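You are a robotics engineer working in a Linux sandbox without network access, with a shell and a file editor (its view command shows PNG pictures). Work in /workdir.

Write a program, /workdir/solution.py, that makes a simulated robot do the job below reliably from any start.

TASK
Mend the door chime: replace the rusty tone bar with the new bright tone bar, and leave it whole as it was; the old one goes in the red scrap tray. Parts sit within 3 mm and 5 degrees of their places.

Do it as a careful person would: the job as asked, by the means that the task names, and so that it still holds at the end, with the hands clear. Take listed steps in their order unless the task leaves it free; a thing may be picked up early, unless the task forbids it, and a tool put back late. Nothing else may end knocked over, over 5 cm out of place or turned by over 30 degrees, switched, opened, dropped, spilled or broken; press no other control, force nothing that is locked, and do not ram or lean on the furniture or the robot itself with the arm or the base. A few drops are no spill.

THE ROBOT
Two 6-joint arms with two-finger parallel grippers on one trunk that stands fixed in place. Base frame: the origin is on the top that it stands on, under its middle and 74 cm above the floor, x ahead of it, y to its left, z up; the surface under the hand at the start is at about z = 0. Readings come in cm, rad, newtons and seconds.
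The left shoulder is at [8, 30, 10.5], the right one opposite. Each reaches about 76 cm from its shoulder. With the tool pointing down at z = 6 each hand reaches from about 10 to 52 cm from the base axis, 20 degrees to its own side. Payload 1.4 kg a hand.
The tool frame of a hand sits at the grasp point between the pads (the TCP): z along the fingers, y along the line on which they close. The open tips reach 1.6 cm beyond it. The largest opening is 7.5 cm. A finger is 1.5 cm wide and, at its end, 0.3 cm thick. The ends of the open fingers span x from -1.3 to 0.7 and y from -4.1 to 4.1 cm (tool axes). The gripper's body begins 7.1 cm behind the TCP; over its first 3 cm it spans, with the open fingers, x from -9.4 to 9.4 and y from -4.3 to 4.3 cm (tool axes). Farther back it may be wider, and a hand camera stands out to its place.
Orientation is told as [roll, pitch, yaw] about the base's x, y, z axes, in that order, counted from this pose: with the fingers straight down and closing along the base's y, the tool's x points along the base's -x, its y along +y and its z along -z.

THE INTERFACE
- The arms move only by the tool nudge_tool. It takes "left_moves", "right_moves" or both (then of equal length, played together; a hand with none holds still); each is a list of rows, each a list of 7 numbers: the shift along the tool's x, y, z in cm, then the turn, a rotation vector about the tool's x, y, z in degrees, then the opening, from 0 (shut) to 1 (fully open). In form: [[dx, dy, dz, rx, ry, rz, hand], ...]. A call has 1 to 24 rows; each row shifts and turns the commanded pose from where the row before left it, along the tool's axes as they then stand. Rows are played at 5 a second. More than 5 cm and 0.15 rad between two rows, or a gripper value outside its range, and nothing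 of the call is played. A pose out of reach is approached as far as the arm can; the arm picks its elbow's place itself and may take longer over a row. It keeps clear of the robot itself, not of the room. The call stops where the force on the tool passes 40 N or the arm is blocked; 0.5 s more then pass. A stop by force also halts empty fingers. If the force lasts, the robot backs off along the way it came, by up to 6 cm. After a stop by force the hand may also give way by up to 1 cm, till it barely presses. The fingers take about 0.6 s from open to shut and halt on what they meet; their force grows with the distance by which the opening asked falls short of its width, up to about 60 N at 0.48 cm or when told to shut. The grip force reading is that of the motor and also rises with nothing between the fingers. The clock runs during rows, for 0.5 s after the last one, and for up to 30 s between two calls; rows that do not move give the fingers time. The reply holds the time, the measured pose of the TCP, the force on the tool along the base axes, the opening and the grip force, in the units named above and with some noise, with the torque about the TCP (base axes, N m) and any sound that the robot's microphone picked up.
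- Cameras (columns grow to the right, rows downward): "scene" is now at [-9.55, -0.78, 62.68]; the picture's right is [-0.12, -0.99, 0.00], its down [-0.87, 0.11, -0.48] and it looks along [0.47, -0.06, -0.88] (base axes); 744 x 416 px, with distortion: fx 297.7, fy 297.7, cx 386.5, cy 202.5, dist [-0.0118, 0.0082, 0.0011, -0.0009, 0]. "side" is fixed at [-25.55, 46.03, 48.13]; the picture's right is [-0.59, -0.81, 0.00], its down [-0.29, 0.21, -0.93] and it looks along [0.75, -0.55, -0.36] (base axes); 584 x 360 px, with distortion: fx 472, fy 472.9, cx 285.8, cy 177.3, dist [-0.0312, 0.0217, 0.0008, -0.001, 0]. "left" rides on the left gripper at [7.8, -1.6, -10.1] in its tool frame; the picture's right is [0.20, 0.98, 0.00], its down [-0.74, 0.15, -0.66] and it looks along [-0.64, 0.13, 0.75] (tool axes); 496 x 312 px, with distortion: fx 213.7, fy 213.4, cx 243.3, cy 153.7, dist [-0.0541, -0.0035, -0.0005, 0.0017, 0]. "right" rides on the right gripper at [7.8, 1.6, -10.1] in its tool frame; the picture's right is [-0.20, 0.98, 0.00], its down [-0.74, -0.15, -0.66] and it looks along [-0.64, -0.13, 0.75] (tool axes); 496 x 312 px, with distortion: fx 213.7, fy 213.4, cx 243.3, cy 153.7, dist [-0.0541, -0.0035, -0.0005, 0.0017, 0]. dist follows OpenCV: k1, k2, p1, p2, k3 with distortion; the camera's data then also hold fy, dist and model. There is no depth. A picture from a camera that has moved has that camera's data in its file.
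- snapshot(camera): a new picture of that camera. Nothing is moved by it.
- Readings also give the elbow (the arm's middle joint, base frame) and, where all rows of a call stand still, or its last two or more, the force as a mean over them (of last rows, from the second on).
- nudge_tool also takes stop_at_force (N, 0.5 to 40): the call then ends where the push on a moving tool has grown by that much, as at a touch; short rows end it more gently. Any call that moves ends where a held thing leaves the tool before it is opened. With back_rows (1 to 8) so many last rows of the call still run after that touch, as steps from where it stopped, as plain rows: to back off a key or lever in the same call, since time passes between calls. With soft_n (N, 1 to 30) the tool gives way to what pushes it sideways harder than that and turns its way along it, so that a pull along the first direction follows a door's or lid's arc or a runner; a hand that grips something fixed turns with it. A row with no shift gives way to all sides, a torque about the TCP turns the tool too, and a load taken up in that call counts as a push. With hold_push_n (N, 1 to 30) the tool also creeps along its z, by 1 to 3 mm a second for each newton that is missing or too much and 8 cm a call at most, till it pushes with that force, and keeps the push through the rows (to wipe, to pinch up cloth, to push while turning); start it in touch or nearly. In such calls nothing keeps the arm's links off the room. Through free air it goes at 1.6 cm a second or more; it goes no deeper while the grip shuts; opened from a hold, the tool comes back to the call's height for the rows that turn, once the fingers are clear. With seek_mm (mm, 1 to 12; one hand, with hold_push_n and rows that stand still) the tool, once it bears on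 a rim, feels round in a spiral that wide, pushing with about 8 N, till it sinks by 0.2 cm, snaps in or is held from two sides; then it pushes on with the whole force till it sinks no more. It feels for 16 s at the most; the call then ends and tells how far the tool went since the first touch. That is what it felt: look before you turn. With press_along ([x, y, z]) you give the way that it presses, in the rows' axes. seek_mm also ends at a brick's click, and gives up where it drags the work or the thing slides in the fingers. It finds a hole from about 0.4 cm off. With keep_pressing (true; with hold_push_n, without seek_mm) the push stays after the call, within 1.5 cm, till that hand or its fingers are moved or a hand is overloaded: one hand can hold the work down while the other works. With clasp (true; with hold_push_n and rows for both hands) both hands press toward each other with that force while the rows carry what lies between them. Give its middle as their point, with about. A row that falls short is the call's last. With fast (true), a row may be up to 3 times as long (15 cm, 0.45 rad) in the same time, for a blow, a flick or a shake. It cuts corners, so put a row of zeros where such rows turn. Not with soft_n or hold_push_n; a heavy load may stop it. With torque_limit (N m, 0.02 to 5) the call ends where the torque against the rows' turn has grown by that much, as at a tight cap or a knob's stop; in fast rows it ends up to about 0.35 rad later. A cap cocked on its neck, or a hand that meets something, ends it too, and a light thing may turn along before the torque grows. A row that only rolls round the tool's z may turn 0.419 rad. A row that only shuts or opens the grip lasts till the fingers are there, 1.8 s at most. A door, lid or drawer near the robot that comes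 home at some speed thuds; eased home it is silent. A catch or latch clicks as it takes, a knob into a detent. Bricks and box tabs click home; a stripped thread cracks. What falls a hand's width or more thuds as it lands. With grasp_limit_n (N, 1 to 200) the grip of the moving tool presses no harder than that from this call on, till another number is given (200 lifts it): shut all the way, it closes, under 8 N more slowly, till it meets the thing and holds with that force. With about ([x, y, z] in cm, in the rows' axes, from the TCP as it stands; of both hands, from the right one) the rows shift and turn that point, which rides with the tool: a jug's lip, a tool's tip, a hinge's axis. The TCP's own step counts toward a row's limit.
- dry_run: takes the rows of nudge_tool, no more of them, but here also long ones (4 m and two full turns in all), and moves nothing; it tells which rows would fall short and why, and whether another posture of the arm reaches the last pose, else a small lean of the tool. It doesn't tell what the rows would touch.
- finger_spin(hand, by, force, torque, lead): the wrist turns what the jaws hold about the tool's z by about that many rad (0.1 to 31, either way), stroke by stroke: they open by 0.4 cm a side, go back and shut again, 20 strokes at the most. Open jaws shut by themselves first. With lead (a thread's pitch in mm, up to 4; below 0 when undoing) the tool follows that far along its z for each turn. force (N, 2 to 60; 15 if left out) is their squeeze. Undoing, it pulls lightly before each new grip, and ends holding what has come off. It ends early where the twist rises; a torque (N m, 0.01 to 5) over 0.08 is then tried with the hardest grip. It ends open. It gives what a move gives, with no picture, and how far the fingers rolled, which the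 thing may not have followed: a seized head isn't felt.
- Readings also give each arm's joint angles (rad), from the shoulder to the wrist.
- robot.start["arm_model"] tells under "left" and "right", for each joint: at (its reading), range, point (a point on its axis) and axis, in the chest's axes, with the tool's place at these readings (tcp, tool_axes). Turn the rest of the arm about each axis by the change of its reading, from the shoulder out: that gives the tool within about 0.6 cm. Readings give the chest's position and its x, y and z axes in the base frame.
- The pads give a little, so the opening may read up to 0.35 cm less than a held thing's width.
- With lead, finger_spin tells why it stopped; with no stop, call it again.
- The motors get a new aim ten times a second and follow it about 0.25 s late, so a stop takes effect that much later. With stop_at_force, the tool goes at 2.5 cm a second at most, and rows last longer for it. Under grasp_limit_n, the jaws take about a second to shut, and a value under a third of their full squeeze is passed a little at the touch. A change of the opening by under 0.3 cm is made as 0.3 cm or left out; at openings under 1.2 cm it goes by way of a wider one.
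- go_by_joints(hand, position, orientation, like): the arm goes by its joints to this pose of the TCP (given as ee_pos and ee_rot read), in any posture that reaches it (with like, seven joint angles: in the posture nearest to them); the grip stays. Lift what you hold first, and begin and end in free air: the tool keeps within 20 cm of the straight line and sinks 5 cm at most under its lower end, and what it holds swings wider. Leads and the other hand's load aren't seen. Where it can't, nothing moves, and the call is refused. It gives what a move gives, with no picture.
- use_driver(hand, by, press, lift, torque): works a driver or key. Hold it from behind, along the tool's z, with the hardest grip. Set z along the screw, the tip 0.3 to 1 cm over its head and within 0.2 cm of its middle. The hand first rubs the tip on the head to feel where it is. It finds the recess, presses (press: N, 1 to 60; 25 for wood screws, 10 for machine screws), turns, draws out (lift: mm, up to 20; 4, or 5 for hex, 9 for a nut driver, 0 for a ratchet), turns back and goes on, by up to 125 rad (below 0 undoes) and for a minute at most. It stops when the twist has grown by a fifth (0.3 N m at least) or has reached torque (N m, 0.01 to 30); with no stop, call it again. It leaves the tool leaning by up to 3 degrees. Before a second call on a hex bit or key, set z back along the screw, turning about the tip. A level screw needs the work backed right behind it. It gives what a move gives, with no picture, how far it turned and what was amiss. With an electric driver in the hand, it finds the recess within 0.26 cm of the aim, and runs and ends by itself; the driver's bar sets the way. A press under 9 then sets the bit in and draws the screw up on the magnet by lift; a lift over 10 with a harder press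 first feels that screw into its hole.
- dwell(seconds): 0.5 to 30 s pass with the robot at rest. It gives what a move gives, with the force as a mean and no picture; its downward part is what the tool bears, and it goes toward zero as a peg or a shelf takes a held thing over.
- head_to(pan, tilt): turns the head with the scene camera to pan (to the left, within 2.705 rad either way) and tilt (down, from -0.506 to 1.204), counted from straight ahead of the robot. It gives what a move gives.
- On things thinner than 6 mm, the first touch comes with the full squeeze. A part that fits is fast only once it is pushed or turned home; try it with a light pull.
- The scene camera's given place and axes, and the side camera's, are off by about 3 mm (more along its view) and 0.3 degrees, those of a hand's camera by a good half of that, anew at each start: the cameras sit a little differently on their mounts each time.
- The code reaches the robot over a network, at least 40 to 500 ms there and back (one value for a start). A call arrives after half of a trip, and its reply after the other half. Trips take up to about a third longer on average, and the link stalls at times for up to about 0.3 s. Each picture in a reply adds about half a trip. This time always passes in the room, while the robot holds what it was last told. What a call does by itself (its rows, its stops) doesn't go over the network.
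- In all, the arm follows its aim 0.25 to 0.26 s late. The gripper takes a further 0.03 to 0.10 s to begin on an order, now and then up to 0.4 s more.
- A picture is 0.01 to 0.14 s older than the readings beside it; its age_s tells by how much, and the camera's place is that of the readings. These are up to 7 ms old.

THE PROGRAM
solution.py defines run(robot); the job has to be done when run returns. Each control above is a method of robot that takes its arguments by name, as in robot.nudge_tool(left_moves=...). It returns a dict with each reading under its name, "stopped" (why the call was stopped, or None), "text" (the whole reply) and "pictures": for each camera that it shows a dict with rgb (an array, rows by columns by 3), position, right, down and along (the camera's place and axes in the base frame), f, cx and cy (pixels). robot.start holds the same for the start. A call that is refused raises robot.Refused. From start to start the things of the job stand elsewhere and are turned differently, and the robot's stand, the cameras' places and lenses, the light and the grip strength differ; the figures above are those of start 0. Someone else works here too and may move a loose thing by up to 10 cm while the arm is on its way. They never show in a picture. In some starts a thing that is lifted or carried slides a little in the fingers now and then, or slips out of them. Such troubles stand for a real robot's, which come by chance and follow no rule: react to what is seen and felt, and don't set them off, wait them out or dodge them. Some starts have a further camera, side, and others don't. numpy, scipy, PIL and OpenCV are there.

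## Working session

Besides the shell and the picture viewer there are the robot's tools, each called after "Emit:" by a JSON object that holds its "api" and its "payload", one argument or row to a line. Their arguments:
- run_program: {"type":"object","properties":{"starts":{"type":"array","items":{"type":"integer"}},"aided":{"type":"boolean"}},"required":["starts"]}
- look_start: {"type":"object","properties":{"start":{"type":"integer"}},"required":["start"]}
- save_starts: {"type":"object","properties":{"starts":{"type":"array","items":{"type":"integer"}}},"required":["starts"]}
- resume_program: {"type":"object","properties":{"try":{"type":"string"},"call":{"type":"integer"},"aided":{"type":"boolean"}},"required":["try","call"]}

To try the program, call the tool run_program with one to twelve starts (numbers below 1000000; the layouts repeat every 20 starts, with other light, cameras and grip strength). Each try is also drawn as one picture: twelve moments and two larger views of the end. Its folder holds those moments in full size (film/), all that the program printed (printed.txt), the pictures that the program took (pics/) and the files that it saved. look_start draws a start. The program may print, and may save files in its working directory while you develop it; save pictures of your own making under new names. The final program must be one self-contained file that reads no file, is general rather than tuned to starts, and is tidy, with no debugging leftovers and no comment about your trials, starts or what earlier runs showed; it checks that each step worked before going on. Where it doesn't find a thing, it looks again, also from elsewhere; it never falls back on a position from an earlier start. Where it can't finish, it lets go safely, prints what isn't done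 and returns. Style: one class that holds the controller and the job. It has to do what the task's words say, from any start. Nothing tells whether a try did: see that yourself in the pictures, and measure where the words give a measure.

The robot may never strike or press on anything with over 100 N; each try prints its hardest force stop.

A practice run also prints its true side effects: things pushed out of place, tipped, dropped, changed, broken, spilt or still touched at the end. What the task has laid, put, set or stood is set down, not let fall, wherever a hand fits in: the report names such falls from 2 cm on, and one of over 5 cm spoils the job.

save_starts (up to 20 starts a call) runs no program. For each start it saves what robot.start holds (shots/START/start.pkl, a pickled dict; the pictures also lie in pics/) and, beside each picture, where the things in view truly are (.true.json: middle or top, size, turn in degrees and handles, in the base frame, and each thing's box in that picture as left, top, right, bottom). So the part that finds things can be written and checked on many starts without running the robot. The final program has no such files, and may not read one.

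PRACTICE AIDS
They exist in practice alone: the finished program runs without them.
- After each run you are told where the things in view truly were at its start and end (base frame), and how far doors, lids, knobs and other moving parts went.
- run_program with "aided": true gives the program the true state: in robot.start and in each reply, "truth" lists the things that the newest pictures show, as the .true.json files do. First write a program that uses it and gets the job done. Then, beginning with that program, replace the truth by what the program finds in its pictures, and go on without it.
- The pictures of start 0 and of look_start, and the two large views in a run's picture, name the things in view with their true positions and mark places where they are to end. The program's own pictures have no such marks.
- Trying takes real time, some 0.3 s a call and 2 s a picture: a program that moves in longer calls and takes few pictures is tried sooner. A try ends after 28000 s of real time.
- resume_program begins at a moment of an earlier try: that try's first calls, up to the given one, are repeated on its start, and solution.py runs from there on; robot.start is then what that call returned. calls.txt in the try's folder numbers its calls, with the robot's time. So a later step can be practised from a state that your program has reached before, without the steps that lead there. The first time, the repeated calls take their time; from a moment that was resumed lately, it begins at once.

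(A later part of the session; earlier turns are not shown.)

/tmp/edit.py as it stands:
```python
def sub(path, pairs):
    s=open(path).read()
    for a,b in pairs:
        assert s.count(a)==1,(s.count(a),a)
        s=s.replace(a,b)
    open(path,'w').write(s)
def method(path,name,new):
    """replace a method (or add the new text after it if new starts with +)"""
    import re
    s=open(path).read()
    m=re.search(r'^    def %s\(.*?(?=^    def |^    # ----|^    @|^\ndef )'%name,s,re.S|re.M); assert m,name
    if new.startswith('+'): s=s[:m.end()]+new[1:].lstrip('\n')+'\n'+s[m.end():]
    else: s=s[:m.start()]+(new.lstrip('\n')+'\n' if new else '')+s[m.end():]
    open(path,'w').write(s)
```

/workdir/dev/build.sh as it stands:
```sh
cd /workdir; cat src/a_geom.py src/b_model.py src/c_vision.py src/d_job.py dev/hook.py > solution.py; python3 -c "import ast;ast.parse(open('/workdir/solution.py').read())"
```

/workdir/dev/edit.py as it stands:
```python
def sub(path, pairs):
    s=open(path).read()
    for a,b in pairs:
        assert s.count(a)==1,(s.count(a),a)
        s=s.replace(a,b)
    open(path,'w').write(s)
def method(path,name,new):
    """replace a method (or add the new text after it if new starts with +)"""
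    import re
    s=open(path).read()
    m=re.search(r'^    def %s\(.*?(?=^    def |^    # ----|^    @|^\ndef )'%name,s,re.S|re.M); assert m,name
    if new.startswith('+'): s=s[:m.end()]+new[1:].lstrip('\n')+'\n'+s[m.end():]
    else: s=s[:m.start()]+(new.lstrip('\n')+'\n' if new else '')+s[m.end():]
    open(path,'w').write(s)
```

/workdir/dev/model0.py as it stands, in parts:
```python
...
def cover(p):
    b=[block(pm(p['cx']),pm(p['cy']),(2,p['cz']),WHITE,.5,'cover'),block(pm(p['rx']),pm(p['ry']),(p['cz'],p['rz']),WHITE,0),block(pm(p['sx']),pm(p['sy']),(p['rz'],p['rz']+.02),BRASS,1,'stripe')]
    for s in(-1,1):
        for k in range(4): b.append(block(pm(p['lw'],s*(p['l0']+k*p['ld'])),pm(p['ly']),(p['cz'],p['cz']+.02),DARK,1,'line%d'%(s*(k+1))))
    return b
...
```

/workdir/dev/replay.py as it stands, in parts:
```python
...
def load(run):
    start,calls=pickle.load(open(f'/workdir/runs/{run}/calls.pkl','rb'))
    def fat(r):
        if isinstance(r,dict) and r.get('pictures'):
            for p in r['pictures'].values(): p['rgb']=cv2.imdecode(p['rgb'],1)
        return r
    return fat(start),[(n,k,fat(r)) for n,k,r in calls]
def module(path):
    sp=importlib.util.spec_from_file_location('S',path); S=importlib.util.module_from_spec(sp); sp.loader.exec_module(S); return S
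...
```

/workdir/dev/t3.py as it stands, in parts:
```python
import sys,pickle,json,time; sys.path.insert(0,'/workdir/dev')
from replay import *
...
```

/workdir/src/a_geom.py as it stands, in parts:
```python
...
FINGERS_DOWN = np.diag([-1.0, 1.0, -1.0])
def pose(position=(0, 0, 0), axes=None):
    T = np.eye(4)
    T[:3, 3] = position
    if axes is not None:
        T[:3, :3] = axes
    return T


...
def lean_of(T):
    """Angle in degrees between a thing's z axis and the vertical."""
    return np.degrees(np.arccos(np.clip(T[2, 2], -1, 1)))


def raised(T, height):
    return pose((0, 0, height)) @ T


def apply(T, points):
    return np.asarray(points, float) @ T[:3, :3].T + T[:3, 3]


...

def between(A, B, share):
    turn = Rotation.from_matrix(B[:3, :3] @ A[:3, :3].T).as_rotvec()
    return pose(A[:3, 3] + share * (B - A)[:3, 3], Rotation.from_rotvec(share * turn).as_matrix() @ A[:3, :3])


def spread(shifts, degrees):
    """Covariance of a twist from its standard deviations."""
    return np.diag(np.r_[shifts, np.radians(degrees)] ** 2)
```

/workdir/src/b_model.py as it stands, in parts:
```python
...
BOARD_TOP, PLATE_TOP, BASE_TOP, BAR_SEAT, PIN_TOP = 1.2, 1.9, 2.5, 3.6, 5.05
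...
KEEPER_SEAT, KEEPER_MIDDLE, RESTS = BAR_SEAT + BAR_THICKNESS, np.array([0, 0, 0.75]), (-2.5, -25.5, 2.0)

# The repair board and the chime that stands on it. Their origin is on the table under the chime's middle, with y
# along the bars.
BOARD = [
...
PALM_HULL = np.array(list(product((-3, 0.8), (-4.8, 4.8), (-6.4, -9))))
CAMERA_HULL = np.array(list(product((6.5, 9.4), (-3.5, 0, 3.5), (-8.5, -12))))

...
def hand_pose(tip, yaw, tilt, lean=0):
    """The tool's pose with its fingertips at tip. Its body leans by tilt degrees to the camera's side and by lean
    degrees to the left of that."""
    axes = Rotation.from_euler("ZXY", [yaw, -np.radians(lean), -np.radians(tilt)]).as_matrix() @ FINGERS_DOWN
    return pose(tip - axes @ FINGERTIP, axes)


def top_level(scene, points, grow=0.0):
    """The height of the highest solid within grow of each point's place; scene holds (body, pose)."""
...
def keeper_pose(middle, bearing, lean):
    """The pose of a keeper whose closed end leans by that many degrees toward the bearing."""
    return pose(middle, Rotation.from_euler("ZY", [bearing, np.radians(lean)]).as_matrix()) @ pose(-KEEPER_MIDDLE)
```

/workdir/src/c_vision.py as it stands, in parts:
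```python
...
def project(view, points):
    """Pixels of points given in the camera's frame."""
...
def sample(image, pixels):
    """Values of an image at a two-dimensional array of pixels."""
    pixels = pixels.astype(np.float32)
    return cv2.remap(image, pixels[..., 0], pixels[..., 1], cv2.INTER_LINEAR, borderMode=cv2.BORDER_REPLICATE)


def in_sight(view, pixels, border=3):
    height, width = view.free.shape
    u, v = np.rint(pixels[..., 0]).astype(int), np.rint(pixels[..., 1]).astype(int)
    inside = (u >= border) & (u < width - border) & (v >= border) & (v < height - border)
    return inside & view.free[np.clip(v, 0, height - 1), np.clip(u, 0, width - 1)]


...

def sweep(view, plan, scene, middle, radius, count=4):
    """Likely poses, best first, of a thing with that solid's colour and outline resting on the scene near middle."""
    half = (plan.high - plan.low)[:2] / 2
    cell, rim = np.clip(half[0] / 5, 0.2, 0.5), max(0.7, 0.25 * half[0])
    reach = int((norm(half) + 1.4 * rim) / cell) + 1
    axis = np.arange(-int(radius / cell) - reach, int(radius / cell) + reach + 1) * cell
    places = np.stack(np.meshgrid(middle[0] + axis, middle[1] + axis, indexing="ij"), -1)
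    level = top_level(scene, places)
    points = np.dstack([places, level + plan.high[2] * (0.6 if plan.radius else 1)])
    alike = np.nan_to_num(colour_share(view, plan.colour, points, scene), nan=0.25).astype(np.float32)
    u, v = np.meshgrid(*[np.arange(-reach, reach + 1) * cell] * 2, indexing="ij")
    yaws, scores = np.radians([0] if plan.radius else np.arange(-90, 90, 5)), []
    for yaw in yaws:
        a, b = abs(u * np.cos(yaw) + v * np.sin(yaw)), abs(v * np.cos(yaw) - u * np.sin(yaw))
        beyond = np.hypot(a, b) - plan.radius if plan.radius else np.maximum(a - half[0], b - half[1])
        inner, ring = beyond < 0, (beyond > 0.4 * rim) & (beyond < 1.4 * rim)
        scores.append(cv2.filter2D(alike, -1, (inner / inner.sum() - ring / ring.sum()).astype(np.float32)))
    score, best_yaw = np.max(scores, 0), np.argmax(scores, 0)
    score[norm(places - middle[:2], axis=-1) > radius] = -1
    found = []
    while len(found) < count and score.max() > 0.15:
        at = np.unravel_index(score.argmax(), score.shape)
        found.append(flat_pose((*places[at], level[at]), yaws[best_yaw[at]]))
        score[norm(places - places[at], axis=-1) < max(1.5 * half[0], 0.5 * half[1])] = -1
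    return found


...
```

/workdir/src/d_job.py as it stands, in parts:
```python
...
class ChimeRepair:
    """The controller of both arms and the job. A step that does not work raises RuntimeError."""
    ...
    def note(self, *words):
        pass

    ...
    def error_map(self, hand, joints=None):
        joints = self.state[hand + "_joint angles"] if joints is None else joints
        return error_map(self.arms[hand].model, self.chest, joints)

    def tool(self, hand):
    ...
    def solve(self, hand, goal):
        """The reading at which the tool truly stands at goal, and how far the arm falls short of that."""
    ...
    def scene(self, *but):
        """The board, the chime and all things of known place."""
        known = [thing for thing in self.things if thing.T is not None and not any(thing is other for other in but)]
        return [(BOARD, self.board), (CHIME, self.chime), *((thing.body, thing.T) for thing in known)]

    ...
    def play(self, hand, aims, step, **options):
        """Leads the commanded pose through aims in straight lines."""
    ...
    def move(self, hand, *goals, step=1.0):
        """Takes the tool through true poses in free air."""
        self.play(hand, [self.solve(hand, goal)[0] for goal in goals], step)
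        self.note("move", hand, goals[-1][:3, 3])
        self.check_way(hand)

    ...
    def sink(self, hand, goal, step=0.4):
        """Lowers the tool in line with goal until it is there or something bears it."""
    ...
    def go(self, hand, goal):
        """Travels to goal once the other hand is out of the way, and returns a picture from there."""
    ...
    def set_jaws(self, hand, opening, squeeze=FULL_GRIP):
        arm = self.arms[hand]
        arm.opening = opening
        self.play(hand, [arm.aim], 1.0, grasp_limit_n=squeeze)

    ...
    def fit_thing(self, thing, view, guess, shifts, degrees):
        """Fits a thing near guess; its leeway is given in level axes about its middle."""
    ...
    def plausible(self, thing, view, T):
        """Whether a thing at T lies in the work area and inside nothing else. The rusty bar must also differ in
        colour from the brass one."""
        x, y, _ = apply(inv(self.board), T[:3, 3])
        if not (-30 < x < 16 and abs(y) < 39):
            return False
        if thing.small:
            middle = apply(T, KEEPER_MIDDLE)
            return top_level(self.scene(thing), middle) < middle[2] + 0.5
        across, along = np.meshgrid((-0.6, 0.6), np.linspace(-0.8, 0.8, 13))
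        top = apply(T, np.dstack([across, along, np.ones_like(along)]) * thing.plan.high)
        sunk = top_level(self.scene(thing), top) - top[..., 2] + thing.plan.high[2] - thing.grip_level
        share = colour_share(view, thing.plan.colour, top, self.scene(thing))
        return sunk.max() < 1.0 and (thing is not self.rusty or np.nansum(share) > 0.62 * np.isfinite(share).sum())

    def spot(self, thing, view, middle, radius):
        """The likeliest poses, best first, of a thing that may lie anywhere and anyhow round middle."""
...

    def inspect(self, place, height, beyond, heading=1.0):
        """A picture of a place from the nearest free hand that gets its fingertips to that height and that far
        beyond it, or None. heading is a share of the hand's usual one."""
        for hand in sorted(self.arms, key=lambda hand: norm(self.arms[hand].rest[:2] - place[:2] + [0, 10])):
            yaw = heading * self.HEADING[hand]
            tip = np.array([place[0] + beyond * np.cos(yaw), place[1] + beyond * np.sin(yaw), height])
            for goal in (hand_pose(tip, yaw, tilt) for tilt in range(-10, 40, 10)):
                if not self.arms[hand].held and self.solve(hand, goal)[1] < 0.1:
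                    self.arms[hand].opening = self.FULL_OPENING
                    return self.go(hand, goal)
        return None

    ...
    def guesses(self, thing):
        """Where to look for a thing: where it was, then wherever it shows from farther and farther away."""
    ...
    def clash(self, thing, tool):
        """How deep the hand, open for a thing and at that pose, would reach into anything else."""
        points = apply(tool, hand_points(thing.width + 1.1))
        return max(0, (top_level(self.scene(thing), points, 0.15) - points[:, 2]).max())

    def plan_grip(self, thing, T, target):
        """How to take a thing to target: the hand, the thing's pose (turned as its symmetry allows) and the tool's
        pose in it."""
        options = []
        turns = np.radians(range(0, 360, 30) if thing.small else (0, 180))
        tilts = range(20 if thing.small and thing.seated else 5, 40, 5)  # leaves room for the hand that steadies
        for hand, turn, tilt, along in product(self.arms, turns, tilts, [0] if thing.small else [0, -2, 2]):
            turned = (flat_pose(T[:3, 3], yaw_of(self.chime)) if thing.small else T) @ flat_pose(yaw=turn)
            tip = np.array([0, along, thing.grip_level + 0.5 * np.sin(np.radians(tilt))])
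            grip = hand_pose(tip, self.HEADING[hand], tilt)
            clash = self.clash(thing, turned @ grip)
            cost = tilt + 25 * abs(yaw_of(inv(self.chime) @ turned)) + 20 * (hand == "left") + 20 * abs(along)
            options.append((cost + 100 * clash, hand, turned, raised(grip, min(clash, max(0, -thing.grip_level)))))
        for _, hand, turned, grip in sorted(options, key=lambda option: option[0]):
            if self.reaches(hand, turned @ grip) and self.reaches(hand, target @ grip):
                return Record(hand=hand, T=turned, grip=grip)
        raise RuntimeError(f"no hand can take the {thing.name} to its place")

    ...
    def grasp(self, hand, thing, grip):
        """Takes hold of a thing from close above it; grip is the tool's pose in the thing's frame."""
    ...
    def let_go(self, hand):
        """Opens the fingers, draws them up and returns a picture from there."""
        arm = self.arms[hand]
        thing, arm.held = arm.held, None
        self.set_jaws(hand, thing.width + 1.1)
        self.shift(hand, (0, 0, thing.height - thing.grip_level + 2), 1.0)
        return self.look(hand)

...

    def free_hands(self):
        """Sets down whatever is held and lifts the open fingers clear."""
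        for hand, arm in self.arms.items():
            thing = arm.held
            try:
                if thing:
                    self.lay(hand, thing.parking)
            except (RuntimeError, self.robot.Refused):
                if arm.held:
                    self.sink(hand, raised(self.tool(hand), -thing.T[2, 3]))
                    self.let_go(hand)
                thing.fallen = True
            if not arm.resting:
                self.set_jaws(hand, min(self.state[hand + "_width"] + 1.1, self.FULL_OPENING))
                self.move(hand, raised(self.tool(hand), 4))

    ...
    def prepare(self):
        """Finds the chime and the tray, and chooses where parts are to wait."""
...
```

View /tmp/a.png

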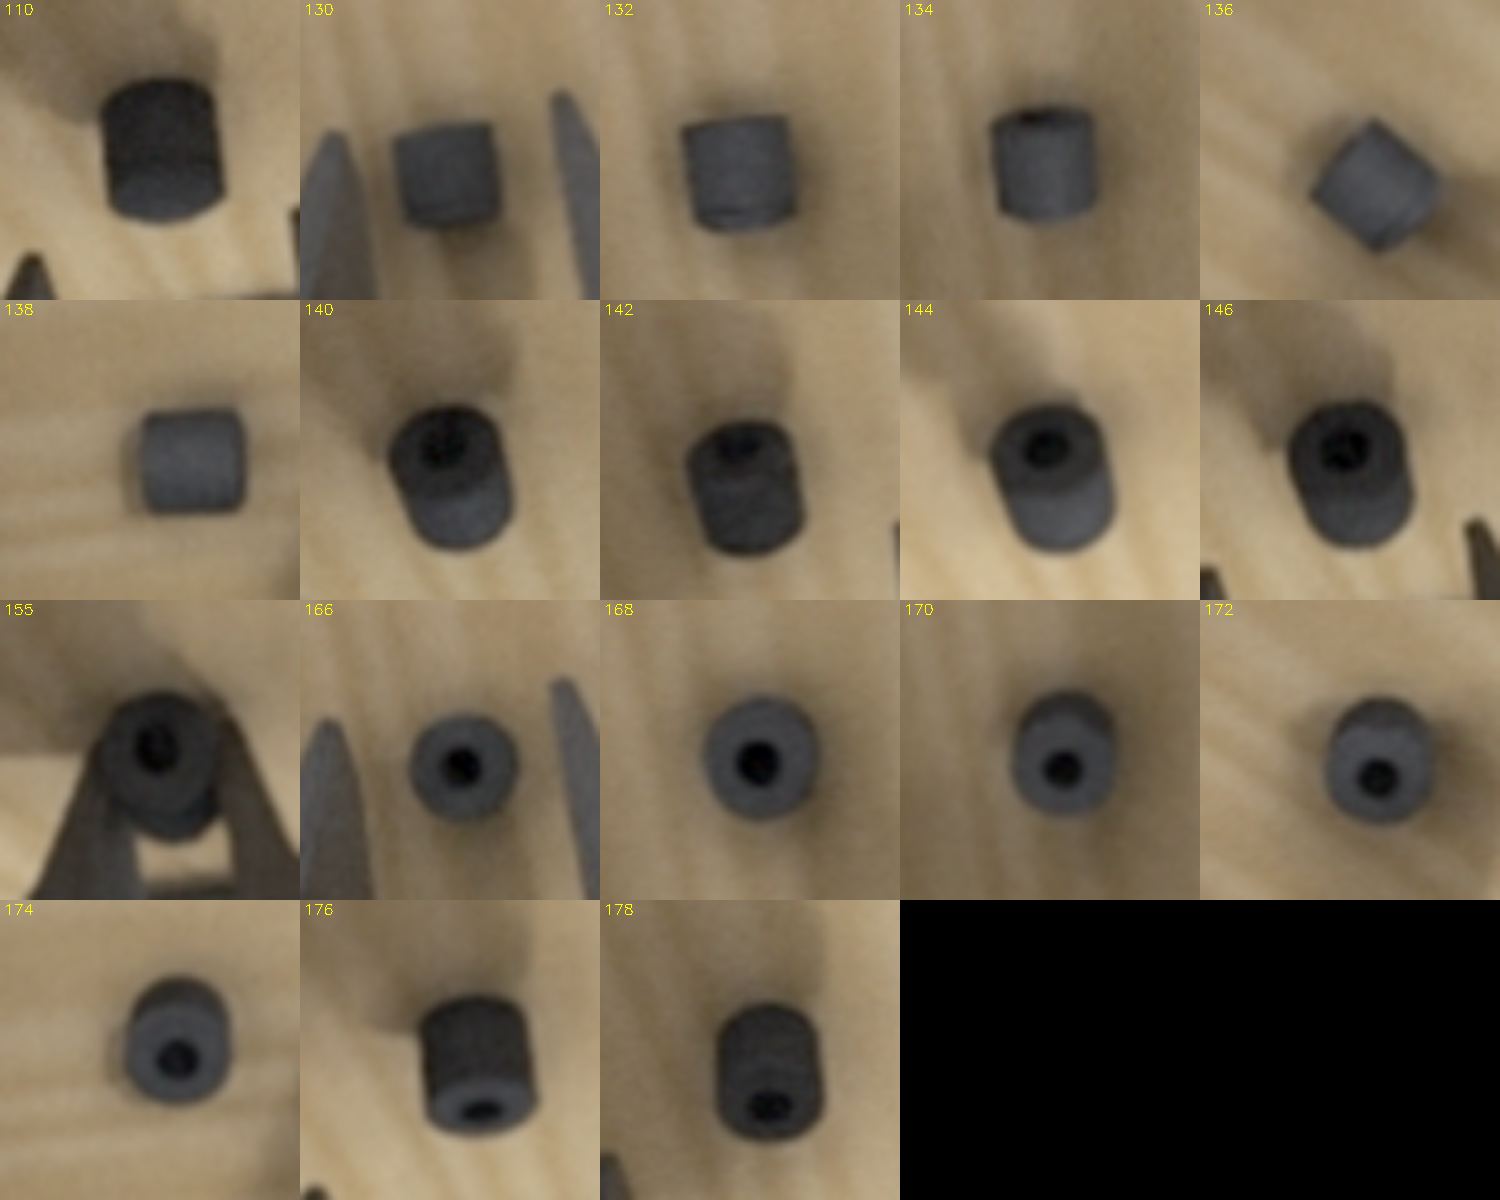

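```bash
cd /workdir; cat > /tmp/e.py <<'E'
import sys; sys.path.insert(0,'/workdir/dev')
from edit import *
sub('src/a_geom.py',[('''def between(A, B, share):
    turn = Rotation.from_matrix(B[:3, :3] @ A[:3, :3].T).as_rotvec()
    return pose(A[:3, 3] + share * (B - A)[:3, 3], Rotation.from_rotvec(share * turn).as_matrix() @ A[:3, :3])
''','''def between(A, B, share):
    """A pose on the way between two tool poses; the hand never turns through facing backward."""
    a, b = (Rotation.from_matrix(T[:3, :3] @ FINGERS_DOWN).as_euler("ZXY") for T in (A, B))
    axes = Rotation.from_euler("ZXY", a + share * (b - a)).as_matrix() @ FINGERS_DOWN
    return pose(A[:3, 3] + share * (B - A)[:3, 3], axes)


def crossing(eyes, points):
    """The point nearest to the lines from each eye through its point."""
    sights = (points - eyes) / norm(points - eyes, axis=1)[:, None]
    across = np.eye(3) - sights[:, :, None] * sights[:, None] * 0.999
    return np.linalg.solve(across.sum(0), np.einsum("nij,nj->i", across, points))
''')])
sub('src/c_vision.py',[('''def sweep(view''','''def open_end(view, T):
    """Above 0 if the picture speaks for a keeper at T having its hole where the model has it, below 0 if against."""
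    T = inv(view.camera) @ T
    facing = T[:3, 2] @ T[:3, 3] / norm(T[:3, 3])
    angles = np.linspace(0, 2 * np.pi, 12, endpoint=False)
    circle = np.c_[np.cos(angles), np.sin(angles), np.zeros(12)]
    pixels = project(view, apply(T, np.array([0.14 * circle, 0.55 * circle]) + (facing < 0) * 2 * KEEPER_MIDDLE))
    if abs(facing) < 0.5 or not in_sight(view, pixels).all():
        return 0.0
    middle, rim = sample(cv2.GaussianBlur(view.rgb, (0, 0), 0.7), pixels).mean(2) + 3
    return facing * (0.72 - middle.min() / np.median(rim))


def sweep(view''')])
p='src/d_job.py'
sub(p,[('''        joints = self.state[hand + "_joint angles"]
        for _ in range(2):
            reading = goal''','''        joints = np.r_[self.state[hand + "_joint angles"][:-1], 0]
        for _ in range(2):
            reading = goal'''),
('''            middle = apply(T, KEEPER_MIDDLE)
            return top_level(self.scene(thing), middle) < middle[2] + 0.5
''','''            middle, scene = apply(T, KEEPER_MIDDLE), self.scene(thing)
            keepers = [([solid for solid in body if solid.radius == thing.plan.radius], at) for body, at in scene]
            return top_level(scene, middle) < middle[2] + 0.6 and not top_level(keepers, middle)
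'''),
('''    def inspect(self, place, height, beyond, heading=1.0):''','''    def inspect(self, place, height, beyond, heading=1.0, least_tilt=-10):'''),
('''for tilt in range(-10, 40, 10)):
                if not self''','''for tilt in range(least_tilt, 40, 10)):
                if not self'''),
])
method(p,'locate','''+
    def examine(self, keeper, middle):
        """Tells from three sides how a keeper near middle stands or lies; says whether it is there at all."""
        views, points = [], []
        for viewpoint in ((3, 1, -10), (-3, 0, 20), (-3, 1, 20)):
            view = self.inspect(middle, 7.2, *viewpoint)
            for T in self.spot(keeper, view, middle, 3 if views else 6)[:1] if view else []:
                views.append(view)
                points.append(apply(T, KEEPER_MIDDLE))
                middle = crossing(np.array([view.camera[:3, 3] for view in views]), np.array(points))
        if len(views) < 2:
            return False
        poses = [keeper_pose(middle, 0, 0), *(keeper_pose(middle, i * np.pi / 8, 90) for i in range(8))]
        fits = max(([self.fit_thing(keeper, view, T, (0.15, 0.15, 0.1), (2, 2, 7)) for view in views] for T in poses),
                   key=lambda fits: sum(found.score for found in fits))
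        axis = sum(found.pose[:3, 2] * found.support for found in fits)
        remembered = 0.01 * np.sign(axis @ keeper.T[:3, 2] + 1e-9)
        axis *= np.sign(remembered + sum(open_end(view, found.pose) for view, found in zip(views, fits)))
        lean = 90 * round(np.arccos(axis[2] / norm(axis)) / (np.pi / 2))
        level = top_level(self.scene(keeper), middle) + KEEPER_MIDDLE[2]
        T = keeper_pose((*middle[:2], level if abs(level - middle[2]) < 0.4 else middle[2]),
                        np.arctan2(axis[1], axis[0]), lean)
        self.note("EXAMINED", middle, axis / norm(axis), [(round(f.score, 2), round(open_end(v, f.pose), 2)) for v, f in zip(views, fits)])
        if np.mean([found.score for found in fits]) < 0.6 or not self.plausible(keeper, None, T):
            return False
        keeper.T = T
        return True
''')
method(p,'plan_grip','''+
    def plan_turn(self, keeper):
        """The hand, and its poses for taking a keeper and leaving it, that bring it nearest to standing upright.

        The right hand has room to tilt both ways beside the chime; the left one only hands the keeper over."""
        def grips(hand, middle, yaws, depths):
            for yaw, tilt, depth in product(yaws, range(-35, 36, 10), depths):
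                tool = hand_pose(middle, yaw, tilt) @ pose((0, 0, depth))
                yield tool, 0.2 * abs(tilt) + 400 * self.clash(keeper, tool) + 100 * (0.4 - depth)

        bearing = np.arctan2(*keeper.T[1::-1, 2])
        yaws = bearing + np.radians(range(0, 360, 90 if lean_of(keeper.T) < 135 else 30))
        beside = apply(self.board, TURNING_PLACES) + KEEPER_MIDDLE
        options = []
        for hand, places in (("right", beside), ("left", [apply(keeper.parking, KEEPER_MIDDLE)])):
            takes = [(tool, cost) for tool, cost in grips(hand, apply(keeper.T, KEEPER_MIDDLE), yaws, (0.4, 0.15))
                     if cost < 200 and self.solve(hand, tool)[1] < 0.1]
            leaves = [(tool, cost + 10 * i) for i, place in enumerate(places)
                      for tool, cost in grips(hand, place, [0.9 * self.HEADING[hand]], [0.4])
                      if self.solve(hand, tool)[1] < 0.1]
            for (take, one_cost), (leave, other_cost) in product(takes, leaves):
                quarters, rest = divmod(lean_of(leave @ inv(take) @ keeper.T) + 45, 90)
                cost = one_cost + other_cost + 100 * quarters + 0.1 * (rest - 45) ** 2 + 60 * (hand == "left")
                options.append((cost, hand, take, leave))
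        if not options:
            raise RuntimeError("no hand can take the keeper where it lies")
        return min(options, key=lambda option: option[0])[1:]

    def stand_up(self, keeper):
        """Finds a fallen keeper and turns it, a quarter at a time, until it stands on its open end."""
        for _ in range(self.ATTEMPTS):
            if not any(self.examine(keeper, apply(T, KEEPER_MIDDLE)) for T in self.guesses(keeper)):
                raise RuntimeError("the keeper is nowhere to be seen")
            if lean_of(keeper.T) < 45:
                return
            hand, take, leave = self.plan_turn(keeper)
            self.note("TURN", hand, *[np.round(Rotation.from_matrix(T[:3, :3] @ FINGERS_DOWN).as_euler("ZXY", degrees=True)) for T in (take, leave)])
            self.arms[hand].opening = keeper.width + 1.6
            self.go(hand, raised(take, 4))
            self.grasp(hand, keeper, inv(keeper.T) @ take)
            self.go(hand, raised(leave, 1))
            self.sink(hand, raised(leave, -1))
            self.let_go(hand)
        raise RuntimeError("the keeper does not stay upright")
''')
method(p,'free_hands','''
    def free_hands(self):
        """Sets down whatever is held and lifts the open fingers clear."""
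        for hand, arm in self.arms.items():
            if arm.held and not arm.held.fallen:
                self.tries(self.lay, hand, arm.held.parking)
            if arm.held:
                arm.held.fallen = True
                self.sink(hand, raised(self.tool(hand), -arm.held.T[2, 3] - 1))
                self.let_go(hand)
            if not arm.resting:
                self.set_jaws(hand, min(self.state[hand + "_width"] + 1.1, self.FULL_OPENING))
                self.move(hand, raised(self.tool(hand), 4))
''')
method(p,'attempt','''
    def tries(self, action, *arguments):
        """Says whether an action went through, and prints the mishap if not."""
        try:
            action(*arguments)
        except (RuntimeError, self.robot.Refused) as mishap:
            print(f"{str(mishap).capitalize()}.")
            self.note("MISHAP", mishap)
            return False
        return True

    def attempt(self, step, *things):
        """Does a step, beginning it anew after a mishap; says whether it is done."""
        for _ in range(self.ATTEMPTS):
            if self.tries(step, *things):
                return True
            self.tries(self.free_hands)
        return False
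''')
sub('src/b_model.py',[('''
# The repair board''','''TURNING_PLACES = [(5, -23, BOARD_TOP), (9, -23, BOARD_TOP)]

# The repair board''')])
E
python3 /tmp/e.py; sh dev/build.sh; cat dev/t3.py; cat > dev/t7.py <<'E'
import sys,pickle; sys.path.insert(0,'/workdir/dev')
from replay import *
S=module('/workdir/solution.py')
class R:
    class Refused(Exception): pass
for n in (0,2,8,12,1):
    r=R(); r.start=pickle.load(open(f'shots/{n}/start.pkl','rb')); j=S.ChimeRepair(r); j.prepare()
    print(n,np.round(j.chime[:2,3],1))
    for P in S.TURNING_PLACES:
        m=S.apply(j.board,P)+S.KEEPER_MIDDLE
        print('  ',P,' '.join('%d:'%h+''.join('o' if j.solve('right',S.raised(S.hand_pose(m,np.radians(h),t),z))[1]<0.1 else '.' for t in(-35,35) for z in (0,4)) for h in range(50,120,10)),
          'clash',[round(float(j.clash(j.keepers[0],S.hand_pose(m,np.radians(81),t)@S.pose((0,0,0.4)))),2) for t in (-35,35)])
E
python3 dev/t7.py
```

```text
import sys,pickle,json,time; sys.path.insert(0,'/workdir/dev')
from replay import *
S=module('/workdir/solution.py')
class R:
    class Refused(Exception): pass
for s in range(20):
    r=R(); r.start=pickle.load(open(f'/workdir/shots/{s}/start.pkl','rb'))
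    tr={t['name']:t for t in json.load(open(f'/workdir/shots/{s}/pics/000_scene.true.json'))['things'] if 'centre' in t}
    t0=time.time(); j=S.ChimeRepair(r); j.prepare(); t1=time.time()
    out=[s,(j.chime[:2,3]-tr['chime cover']['centre'][:2]).round(2),None if j.tray.T is None else (j.tray.T[:3,3]-tr['red scrap tray']['centre']+[0,0,1.5]).round(2),round(t1-t0,1)]
    C=j.chime
    for th,tg in((j.cover,j.cover.parking),(j.keepers[0],j.keepers[0].parking),(j.keepers[1],j.keepers[1].parking),(j.rusty,C@S.pose((-2,26,1.5))),(j.bright,C@S.pose(j.bright.seat))):
        try:
            p=j.plan_grip(th,th.T,tg); out.append('%s%d/%d'%(p.hand[0],round(np.degrees(np.arccos(-p.grip[2,2]))),round(np.degrees(S.yaw_of(p.T)))))
        except RuntimeError as e: out.append('X')
        if th is j.cover: th.T=tg
        if th.small: th.T=tg
    print(*out,round(time.time()-t1,1),tr['chime cover']['centre'][:2])
0 [ 39.6 -13. ]
   (5, -23, 1.2) 50:..oo 60:..oo 70:o.oo 80:oooo 90:oooo 100:oo.. 110:oo.. clash [2.47, 0.0]
   (9, -23, 1.2) 50:..oo 60:..oo 70:..oo 80:oooo 90:ooo. 100:oo.. 110:oo.. clash [0.0, 0.0]
2 [ 34.3 -17.9]
   (5, -23, 1.2) 50:o.oo 60:oooo 70:oooo 80:oooo 90:oo.. 100:oo.. 110:oo.. clash [2.47, 0.0]
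   (9, -23, 1.2) 50:..oo 60:o.oo 70:oooo 80:oooo 90:oo.. 100:oo.. 110:oo.. clash [0.0, 0.0]
8 [39.9 -3.1]
   (5, -23, 1.2) 50:..oo 60:..oo 70:..oo 80:o.oo 90:oooo 100:oooo 110:ooo. clash [2.47, 0.0]
   (9, -23, 1.2) 50:..oo 60:..oo 70:..oo 80:..oo 90:o.oo 100:ooo. 110:oo.. clash [0.0, 0.0]
12 [38.9 -8. ]
   (5, -23, 1.2) 50:..oo 60:..oo 70:o.oo 80:oooo 90:oooo 100:oooo 110:oo.. clash [2.47, 0.0]
   (9, -23, 1.2) 50:..oo 60:..oo 70:..oo 80:o.oo 90:oooo 100:ooo. 110:oo.. clash [0.0, 0.0]
1 [ 34.8 -12.9]
   (5, -23, 1.2) 50:..oo 60:o.oo 70:oooo 80:oooo 90:oooo 100:oo.. 110:oo.. clash [2.47, 0.0]
   (9, -23, 1.2) 50:..oo 60:..oo 70:oooo 80:oooo 90:oooo 100:oo.. 110:oo.. clash [0.0, 0.0]
```

```bash
cd /workdir; cat > /tmp/e.py <<'E'
import sys; sys.path.insert(0,'/workdir/dev')
from edit import *
p='src/d_job.py'
method(p,'plan_turn','''
    def turning_poses(self, keeper, hand):
        """Poses for leaving a keeper, each with its cost. Beside the chime the right hand has room to tilt both
        ways; the left one only hands the keeper over."""
        spots = [(apply(keeper.parking, KEEPER_MIDDLE), -np.pi / 2)]
        if hand == "right":
            spots = product(apply(self.board, TURNING_PLACES) + KEEPER_MIDDLE, np.radians([80, 90, 70]))
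        poses = []
        for middle, yaw in spots:
            tools = [hand_pose(middle, yaw, tilt) @ pose((0, 0, 0.4)) for tilt in range(-35, 36, 10)]
            reached = [tool for tool in tools if self.solve(hand, raised(tool, 1))[1] < 0.1]
            poses += [(tool, 400 * self.clash(keeper, tool) + 10 * (len(tools) - len(reached))) for tool in reached]
        return poses

    def plan_turn(self, keeper):
        """The hand, and its poses for taking a keeper and leaving it, that bring it nearest to standing upright."""
        def unfinished(T):
            quarters, rest = divmod(lean_of(T) + 45, 90)
            return 150 * quarters + 0.1 * (rest - 45) ** 2

        middle, bearing = apply(keeper.T, KEEPER_MIDDLE), np.arctan2(keeper.T[1, 2], keeper.T[0, 2])
        for hand in self.arms:
            leaves, options = self.turning_poses(keeper, hand), []
            for side, askew, tilt, depth in product(range(0, 360, 90), (0, -12, 12), range(-35, 36, 10), (0.4, 0.1)):
                take = hand_pose(middle, bearing + np.radians(side + askew), tilt) @ pose((0, 0, depth))
                effort = 400 * self.clash(keeper, take) + 0.2 * abs(tilt) + abs(askew) + 100 * (0.4 - depth)
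                costs = [cost + unfinished(leave @ inv(take) @ keeper.T) for leave, cost in leaves]
                if leaves and effort < 300:
                    options.append((effort + min(costs), take, leaves[np.argmin(costs)][0]))
            for _, take, leave in sorted(options, key=lambda option: option[0]):
                if all(self.solve(hand, T)[1] < 0.1 for T in (take, raised(take, 2))):
                    return hand, take, leave
        raise RuntimeError("no hand can take the keeper where it lies")
''')
E
python3 /tmp/e.py; sh dev/build.sh; cat > dev/t7.py <<'E'
import sys,pickle,time; sys.path.insert(0,'/workdir/dev')
from replay import *
S=module('/workdir/solution.py')
class R:
    class Refused(Exception): pass
rng=np.random.default_rng(1)
eul=lambda T: np.round(S.Rotation.from_matrix(T[:3,:3]@S.FINGERS_DOWN).as_euler('ZXY',degrees=True)*[1,1,-1])[[0,2]]
for n in (0,2,8):
    r=R(); r.start=pickle.load(open(f'shots/{n}/start.pkl','rb')); j=S.ChimeRepair(r); j.prepare()
    j.cover.T=j.cover.parking; j.cover.seated=False; k=j.keepers[1]; k.seated=False; j.keepers[0].T=j.keepers[0].parking
    print(n,np.round(j.chime[:2,3],1))
    for p in ((-7.2,3),(0,-5),(-11,-6),(-3,17),(-2.2,6),(7.3,-2))[n%2::1]:
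        m=S.apply(j.board,(*p,0)); m[2]=S.top_level(j.scene(k),m)+0.75
        k.T=S.keeper_pose(m,rng.uniform(0,6.28),90); out=[]; t0=time.time()
        try:
          for i in range(5):
            b=np.degrees(np.arctan2(k.T[1,2],k.T[0,2]))
            h,take,leave=j.plan_turn(k); T=leave@S.inv(take)@k.T
            out.append('b%.0f %s%s>%s c%.1f/%.1f =%.0f'%(b,h[0],eul(take),eul(leave),j.clash(k,take),j.clash(k,leave),S.lean_of(T)))
            k.T=S.keeper_pose(S.apply(T,S.KEEPER_MIDDLE),np.arctan2(T[1,2],T[0,2])+rng.normal()*0.1,90*round(S.lean_of(T)/90))
            if S.lean_of(k.T)<45: break
        except RuntimeError as e: out.append(str(e))
        print('  ',p,' | '.join(out),'%.0fs'%(time.time()-t0))
E
python3 dev/t7.py
```

```text
0 [ 39.6 -13. ]
   (-7.2, 3) b-176 r[ 4. 35.]>[ 80. -35.] c0.0/0.0 =20 0s
   (0, -5) b52 r[-38.  -5.]>[ 80. -35.] c0.0/0.0 =90 | b163 r[-17.  35.]>[ 80. -35.] c0.0/0.0 =20 1s
   (-11, -6) b152 r[-40.  25.]>[ 80. -35.] c0.0/0.0 =32 0s
   (-3, 17) no hand can take the keeper where it lies 1s
   (-2.2, 6) b-162 r[18. 35.]>[ 90. -35.] c0.0/0.0 =20 0s
   (7.3, -2) b-89 r[1. 5.]>[ 80. -35.] c0.0/0.0 =90 | b-7 r[-7. -5.]>[80. -5.] c0.0/0.0 =90 | b76 r[ 76. -35.]>[90. 35.] c0.0/0.0 =20 2s
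2 [ 34.3 -17.9]
   (-7.2, 3) b109 r[19. 25.]>[ 80. -35.] c0.0/0.0 =90 | b173 r[-7. 35.]>[ 80. -35.] c0.0/0.0 =20 1s
   (0, -5) b145 r[-35.  -5.]>[80. -5.] c0.0/0.0 =90 | b-104 r[-104.  -35.]>[70. 35.] c0.0/0.0 =20 1s
   (-11, -6) b-90 r[-0. -5.]>[ 80. -35.] c0.0/0.0 =90 | b-12 r[-12.  -5.]>[80. -5.] c0.0/0.0 =90 | b87 r[ 87. -35.]>[80. 35.] c0.0/0.0 =20 2s
   (-3, 17) b-14 r[154.  35.]>[ 70. -35.] c0.2/0.0 =23 1s
   (-2.2, 6) b-165 r[15. 35.]>[ 80. -35.] c0.0/0.0 =20 0s
   (7.3, -2) b58 r[-20.  -5.]>[80. -5.] c0.0/0.0 =90 | b159 r[-21.  35.]>[ 70. -35.] c0.0/0.0 =20 1s
8 [39.9 -3.1]
   (-7.2, 3) b-136 r[44. 35.]>[ 90. -35.] c0.0/0.0 =20 0s
   (0, -5) b-139 r[41. 35.]>[ 80. -35.] c0.0/0.0 =20 0s
   (-11, -6) no hand can take the keeper where it lies 1s
   (-3, 17) b-170 r[10. 35.]>[ 90. -35.] c0.0/0.0 =20 0s
   (-2.2, 6) b22 r[22.  5.]>[80.  5.] c0.0/0.0 =90 | b81 r[ 81. -35.]>[90. 35.] c0.0/0.0 =20 1s
   (7.3, -2) b-147 r[21. 35.]>[ 80. -35.] c0.0/0.0 =23 0s
```

```bash
cd /workdir; cat > /tmp/e.py <<'E'
import sys; sys.path.insert(0,'/workdir/dev')
from edit import *
p='src/d_job.py'
sub(p,[('''            for side, askew, tilt, depth in product(range(0, 360, 90), (0, -12, 12), range(-35, 36, 10), (0.4, 0.1)):
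                take = hand_pose(middle, bearing + np.radians(side + askew), tilt) @ pose((0, 0, depth))
                effort = 400 * self.clash(keeper, take) + 0.2 * abs(tilt) + abs(askew) + 100 * (0.4 - depth)
                costs = [cost + unfinished(leave @ inv(take) @ keeper.T) for leave, cost in leaves]
                if leaves and effort < 300:
''','''            for side, askew, tilt, depth in product(range(0, 360, 90), range(-30, 31, 15), TILTS, (0.4, 0.1)):
                yaw = np.angle(np.exp(1j * (bearing + np.radians(side + askew))))
                take = hand_pose(middle, yaw, tilt) @ pose((0, 0, depth))
                effort = 400 * self.clash(keeper, take) + 0.15 * askew ** 2 + 100 * (0.4 - depth) + 0.2 * abs(tilt)
                effort += 5 * abs(yaw - self.HEADING[hand])
                costs = [cost + unfinished(leave @ inv(take) @ keeper.T) for leave, cost in leaves]
                if leaves and effort < 400 and abs(yaw) < 2.6:
'''),('''for tilt in range(-35, 36, 10)]
            reached''','''for tilt in TILTS]
            reached''')])
sub('src/b_model.py',[('''CAMERA_HULL = np''','''TILTS = range(-35, 36, 10)  # degrees by which it may lean with the fingertips just over a flat top
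CAMERA_HULL = np''')])
s=open('src/b_model.py').read().split('\n'); i=[k for k,l in enumerate(s) if l.startswith('TILTS')][0]; s[i],s[i+1]=s[i+1],s[i]; open('src/b_model.py','w').write('\n'.join(s))
E
python3 /tmp/e.py; cat > dev/exp_drop.py <<'E'

class Drop(Dev):
    CHANCE={'keeper':0.5,'cover':0,'rusty bar':0,'bright bar':0}; MOST=3; LIFT=0.5; SALT=0
    def move(s,hand,*goals,step=1.0):
        arm=s.arms[hand]; t=arm.held
        if not hasattr(s,'rng'): s.rng=np.random.default_rng(s.SALT+int(abs(sum(s.robot.start['left_ee_pos'])*1000))); s.drops=0
        if t and len(goals)>2 and s.drops<s.MOST and not t.fallen and s.rng.random()<s.CHANCE[t.name]:
            s.drops+=1; n=s.rng.integers(1,len(goals)-1)
            s.play(hand,[s.solve(hand,raised(g,s.LIFT))[0] for g in goals[:n]],step)
            s.note('DROP',hand,t.name); arm.opening=t.width+1.2
            s.play(hand,[s.solve(hand,raised(g,s.LIFT))[0] for g in goals[n:n+2]],step)
            s.set_jaws(hand,0)
            raise RuntimeError('drop failed')
        super().move(hand,*goals,step=step)
Dev=Drop
E
sh dev/build.sh; python3 dev/t7.py | cut -c1-200 | grep -c "no hand"; cat dev/exp_drop.py >> solution.py
```

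```text
1
```

Emit:
{"api": "run_program", "payload": {
  "starts": [28,26]
}}

```text
start 28: the program ran to its end; ended at 312 s after 247 calls; force stops 0; side effects: none; picture: runs/018_start28/film.png
truly, at the start (base frame, cm): bright tone bar middle [36.9, -28.5, 2.2], turned -90.0 degrees; chime cover middle [39.4, -3.0, 4.8], turned -90.0 degrees; red scrap tray top [37.4, 23.0, 1.5], turned -90.0 degrees; red scrap tray middle [37.4, 23.0, 2.7], turned -90.0 degrees; orange crew t-shirt middle [49.1, -51.1, 4.6], its own corners (two of the hem, then the upper outer ends) [[53.4, -41.3, 0.2], [51.5, -44.5, 0.2], [45.1, -41.5, 3.1], [46.5, -41.6, 0.4]], the middle of its top edge [47.0, -57.0, 7.9], 12% lying open; chime test plate middle [39.4, -3.0, 3.1], turned -90.0 degrees; chime repair board middle [43.4, -3.0, 1.0], turned -90.0 degrees; door chime leaflet middle [67.7, -1.0, 13.3], turned -89.0 degrees
truly, at the end (base frame, cm): brass tone bar middle [43.4, -3.0, 3.8], turned -90.0 degrees; bright tone bar middle [36.9, -28.5, 2.2], turned -90.0 degrees; rubber keeper middle [43.4, 1.0, 4.7], turned -90.0 degrees; rubber keeper middle [43.4, -7.0, 4.7], turned -90.0 degrees; rubber keeper middle [39.5, 5.1, 3.4], turned -43.0 degrees; rubber keeper middle [39.5, 2.1, 3.4], turned -21.0 degrees; chime cover middle [21.3, -5.9, 2.8], turned -90.0 degrees; rusty tone bar middle [35.3, -3.1, 3.8], turned -90.0 degrees; red scrap tray top [37.4, 23.0, 1.5], turned -90.0 degrees; red scrap tray middle [37.4, 23.0, 2.7], turned -90.0 degrees; orange crew t-shirt middle [49.1, -51.1, 4.6], its own corners (two of the hem, then the upper outer ends) [[53.4, -41.3, 0.2], [51.5, -44.5, 0.2], [45.1, -41.5, 3.1], [46.5, -41.6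, 0.4]], the middle of its top edge [47.0, -57.0, 7.9], 12% lying open; chime test plate middle [39.4, -3.0, 3.1], turned -90.0 degrees; chime repair board middle [43.4, -3.0, 1.0], turned -90.0 degrees; door chime leaflet middle [67.7, -1.0, 13.3], turned -89.0 degrees
The keeper slipped out of the fingers.
The keeper slipped out of the fingers.
The keeper slipped out of the fingers.
The fingers did not get down beside the keeper.
The fingers did not get down beside the keeper.
The fingers did not get down beside the keeper.
The fingers did not get down beside the keeper.
The fingers did not get down beside the keeper.
The fingers did not get down beside the keeper.
The keeper is not where it was set down.
Not done: take a keeper off, put the rusty bar in the tray, put the bright bar on, put a keeper on, put a keeper on, put the cover on.

start 26: the program ran to its end; ended at 329 s after 319 calls; force stops 0; side effects: none; picture: runs/018_start26/film.png
truly, at the start (base frame, cm): bright tone bar middle [31.9, -38.5, 2.2], turned -90.0 degrees; chime cover middle [34.4, -13.0, 4.8], turned -90.0 degrees; red scrap tray top [32.4, 13.0, 1.5], turned -90.0 degrees; chime test plate middle [34.4, -13.0, 3.1], turned -90.0 degrees; chime repair board middle [38.4, -13.0, 1.0], turned -90.0 degrees; red scrap tray middle [32.4, 13.0, 2.7], turned -90.0 degrees; door chime leaflet middle [63.0, -12.0, 13.3], turned -92.0 degrees; orange crew t-shirt middle [44.1, -61.1, 4.6], its own corners (two of the hem, then the upper outer ends) [[48.4, -51.3, 0.2], [46.5, -54.5, 0.2], [40.1, -51.5, 3.1], [41.5, -51.6, 0.4]], the middle of its top edge [42.0, -67.0, 7.9], 12% lying open
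truly, at the end (base frame, cm): brass tone bar middle [38.4, -13.0, 3.8], turned -90.0 degrees; bright tone bar middle [30.4, -12.9, 3.8], turned -89.0 degrees; rubber keeper middle [38.4, -9.0, 4.7], turned -90.0 degrees; rubber keeper middle [30.4, -9.0, 4.7], turned -90.0 degrees; rubber keeper middle [30.4, -17.0, 4.7], turned -91.0 degrees; chime cover middle [34.4, -13.0, 4.8], turned -90.0 degrees; rusty tone bar middle [32.0, 12.7, 1.8], turned -90.0 degrees; red scrap tray top [32.4, 13.0, 1.5], turned -90.0 degrees; red scrap tray middle [32.4, 13.0, 2.7], turned -90.0 degrees; chime test plate middle [34.4, -13.0, 3.1], turned -90.0 degrees; chime repair board middle [38.4, -13.0, 1.0], turned -90.0 degrees; door chime leaflet middle [63.0, -12.0, 13.3], turned -92.0 degrees; orange crew t-shirt middle [44.1, -61.1, 4.6], its own corners (two of the hem, then the upper outer ends) [[48.4, -51.3, 0.2], [46.5, -54.5, 0.2], [40.1, -51.5, 3.1], [41.5, -51.6, 0.4]], the middle of its top edge [42.0, -67.0, 7.9], 12% lying open
The right hand met something on its way.
The chime is mended.
```

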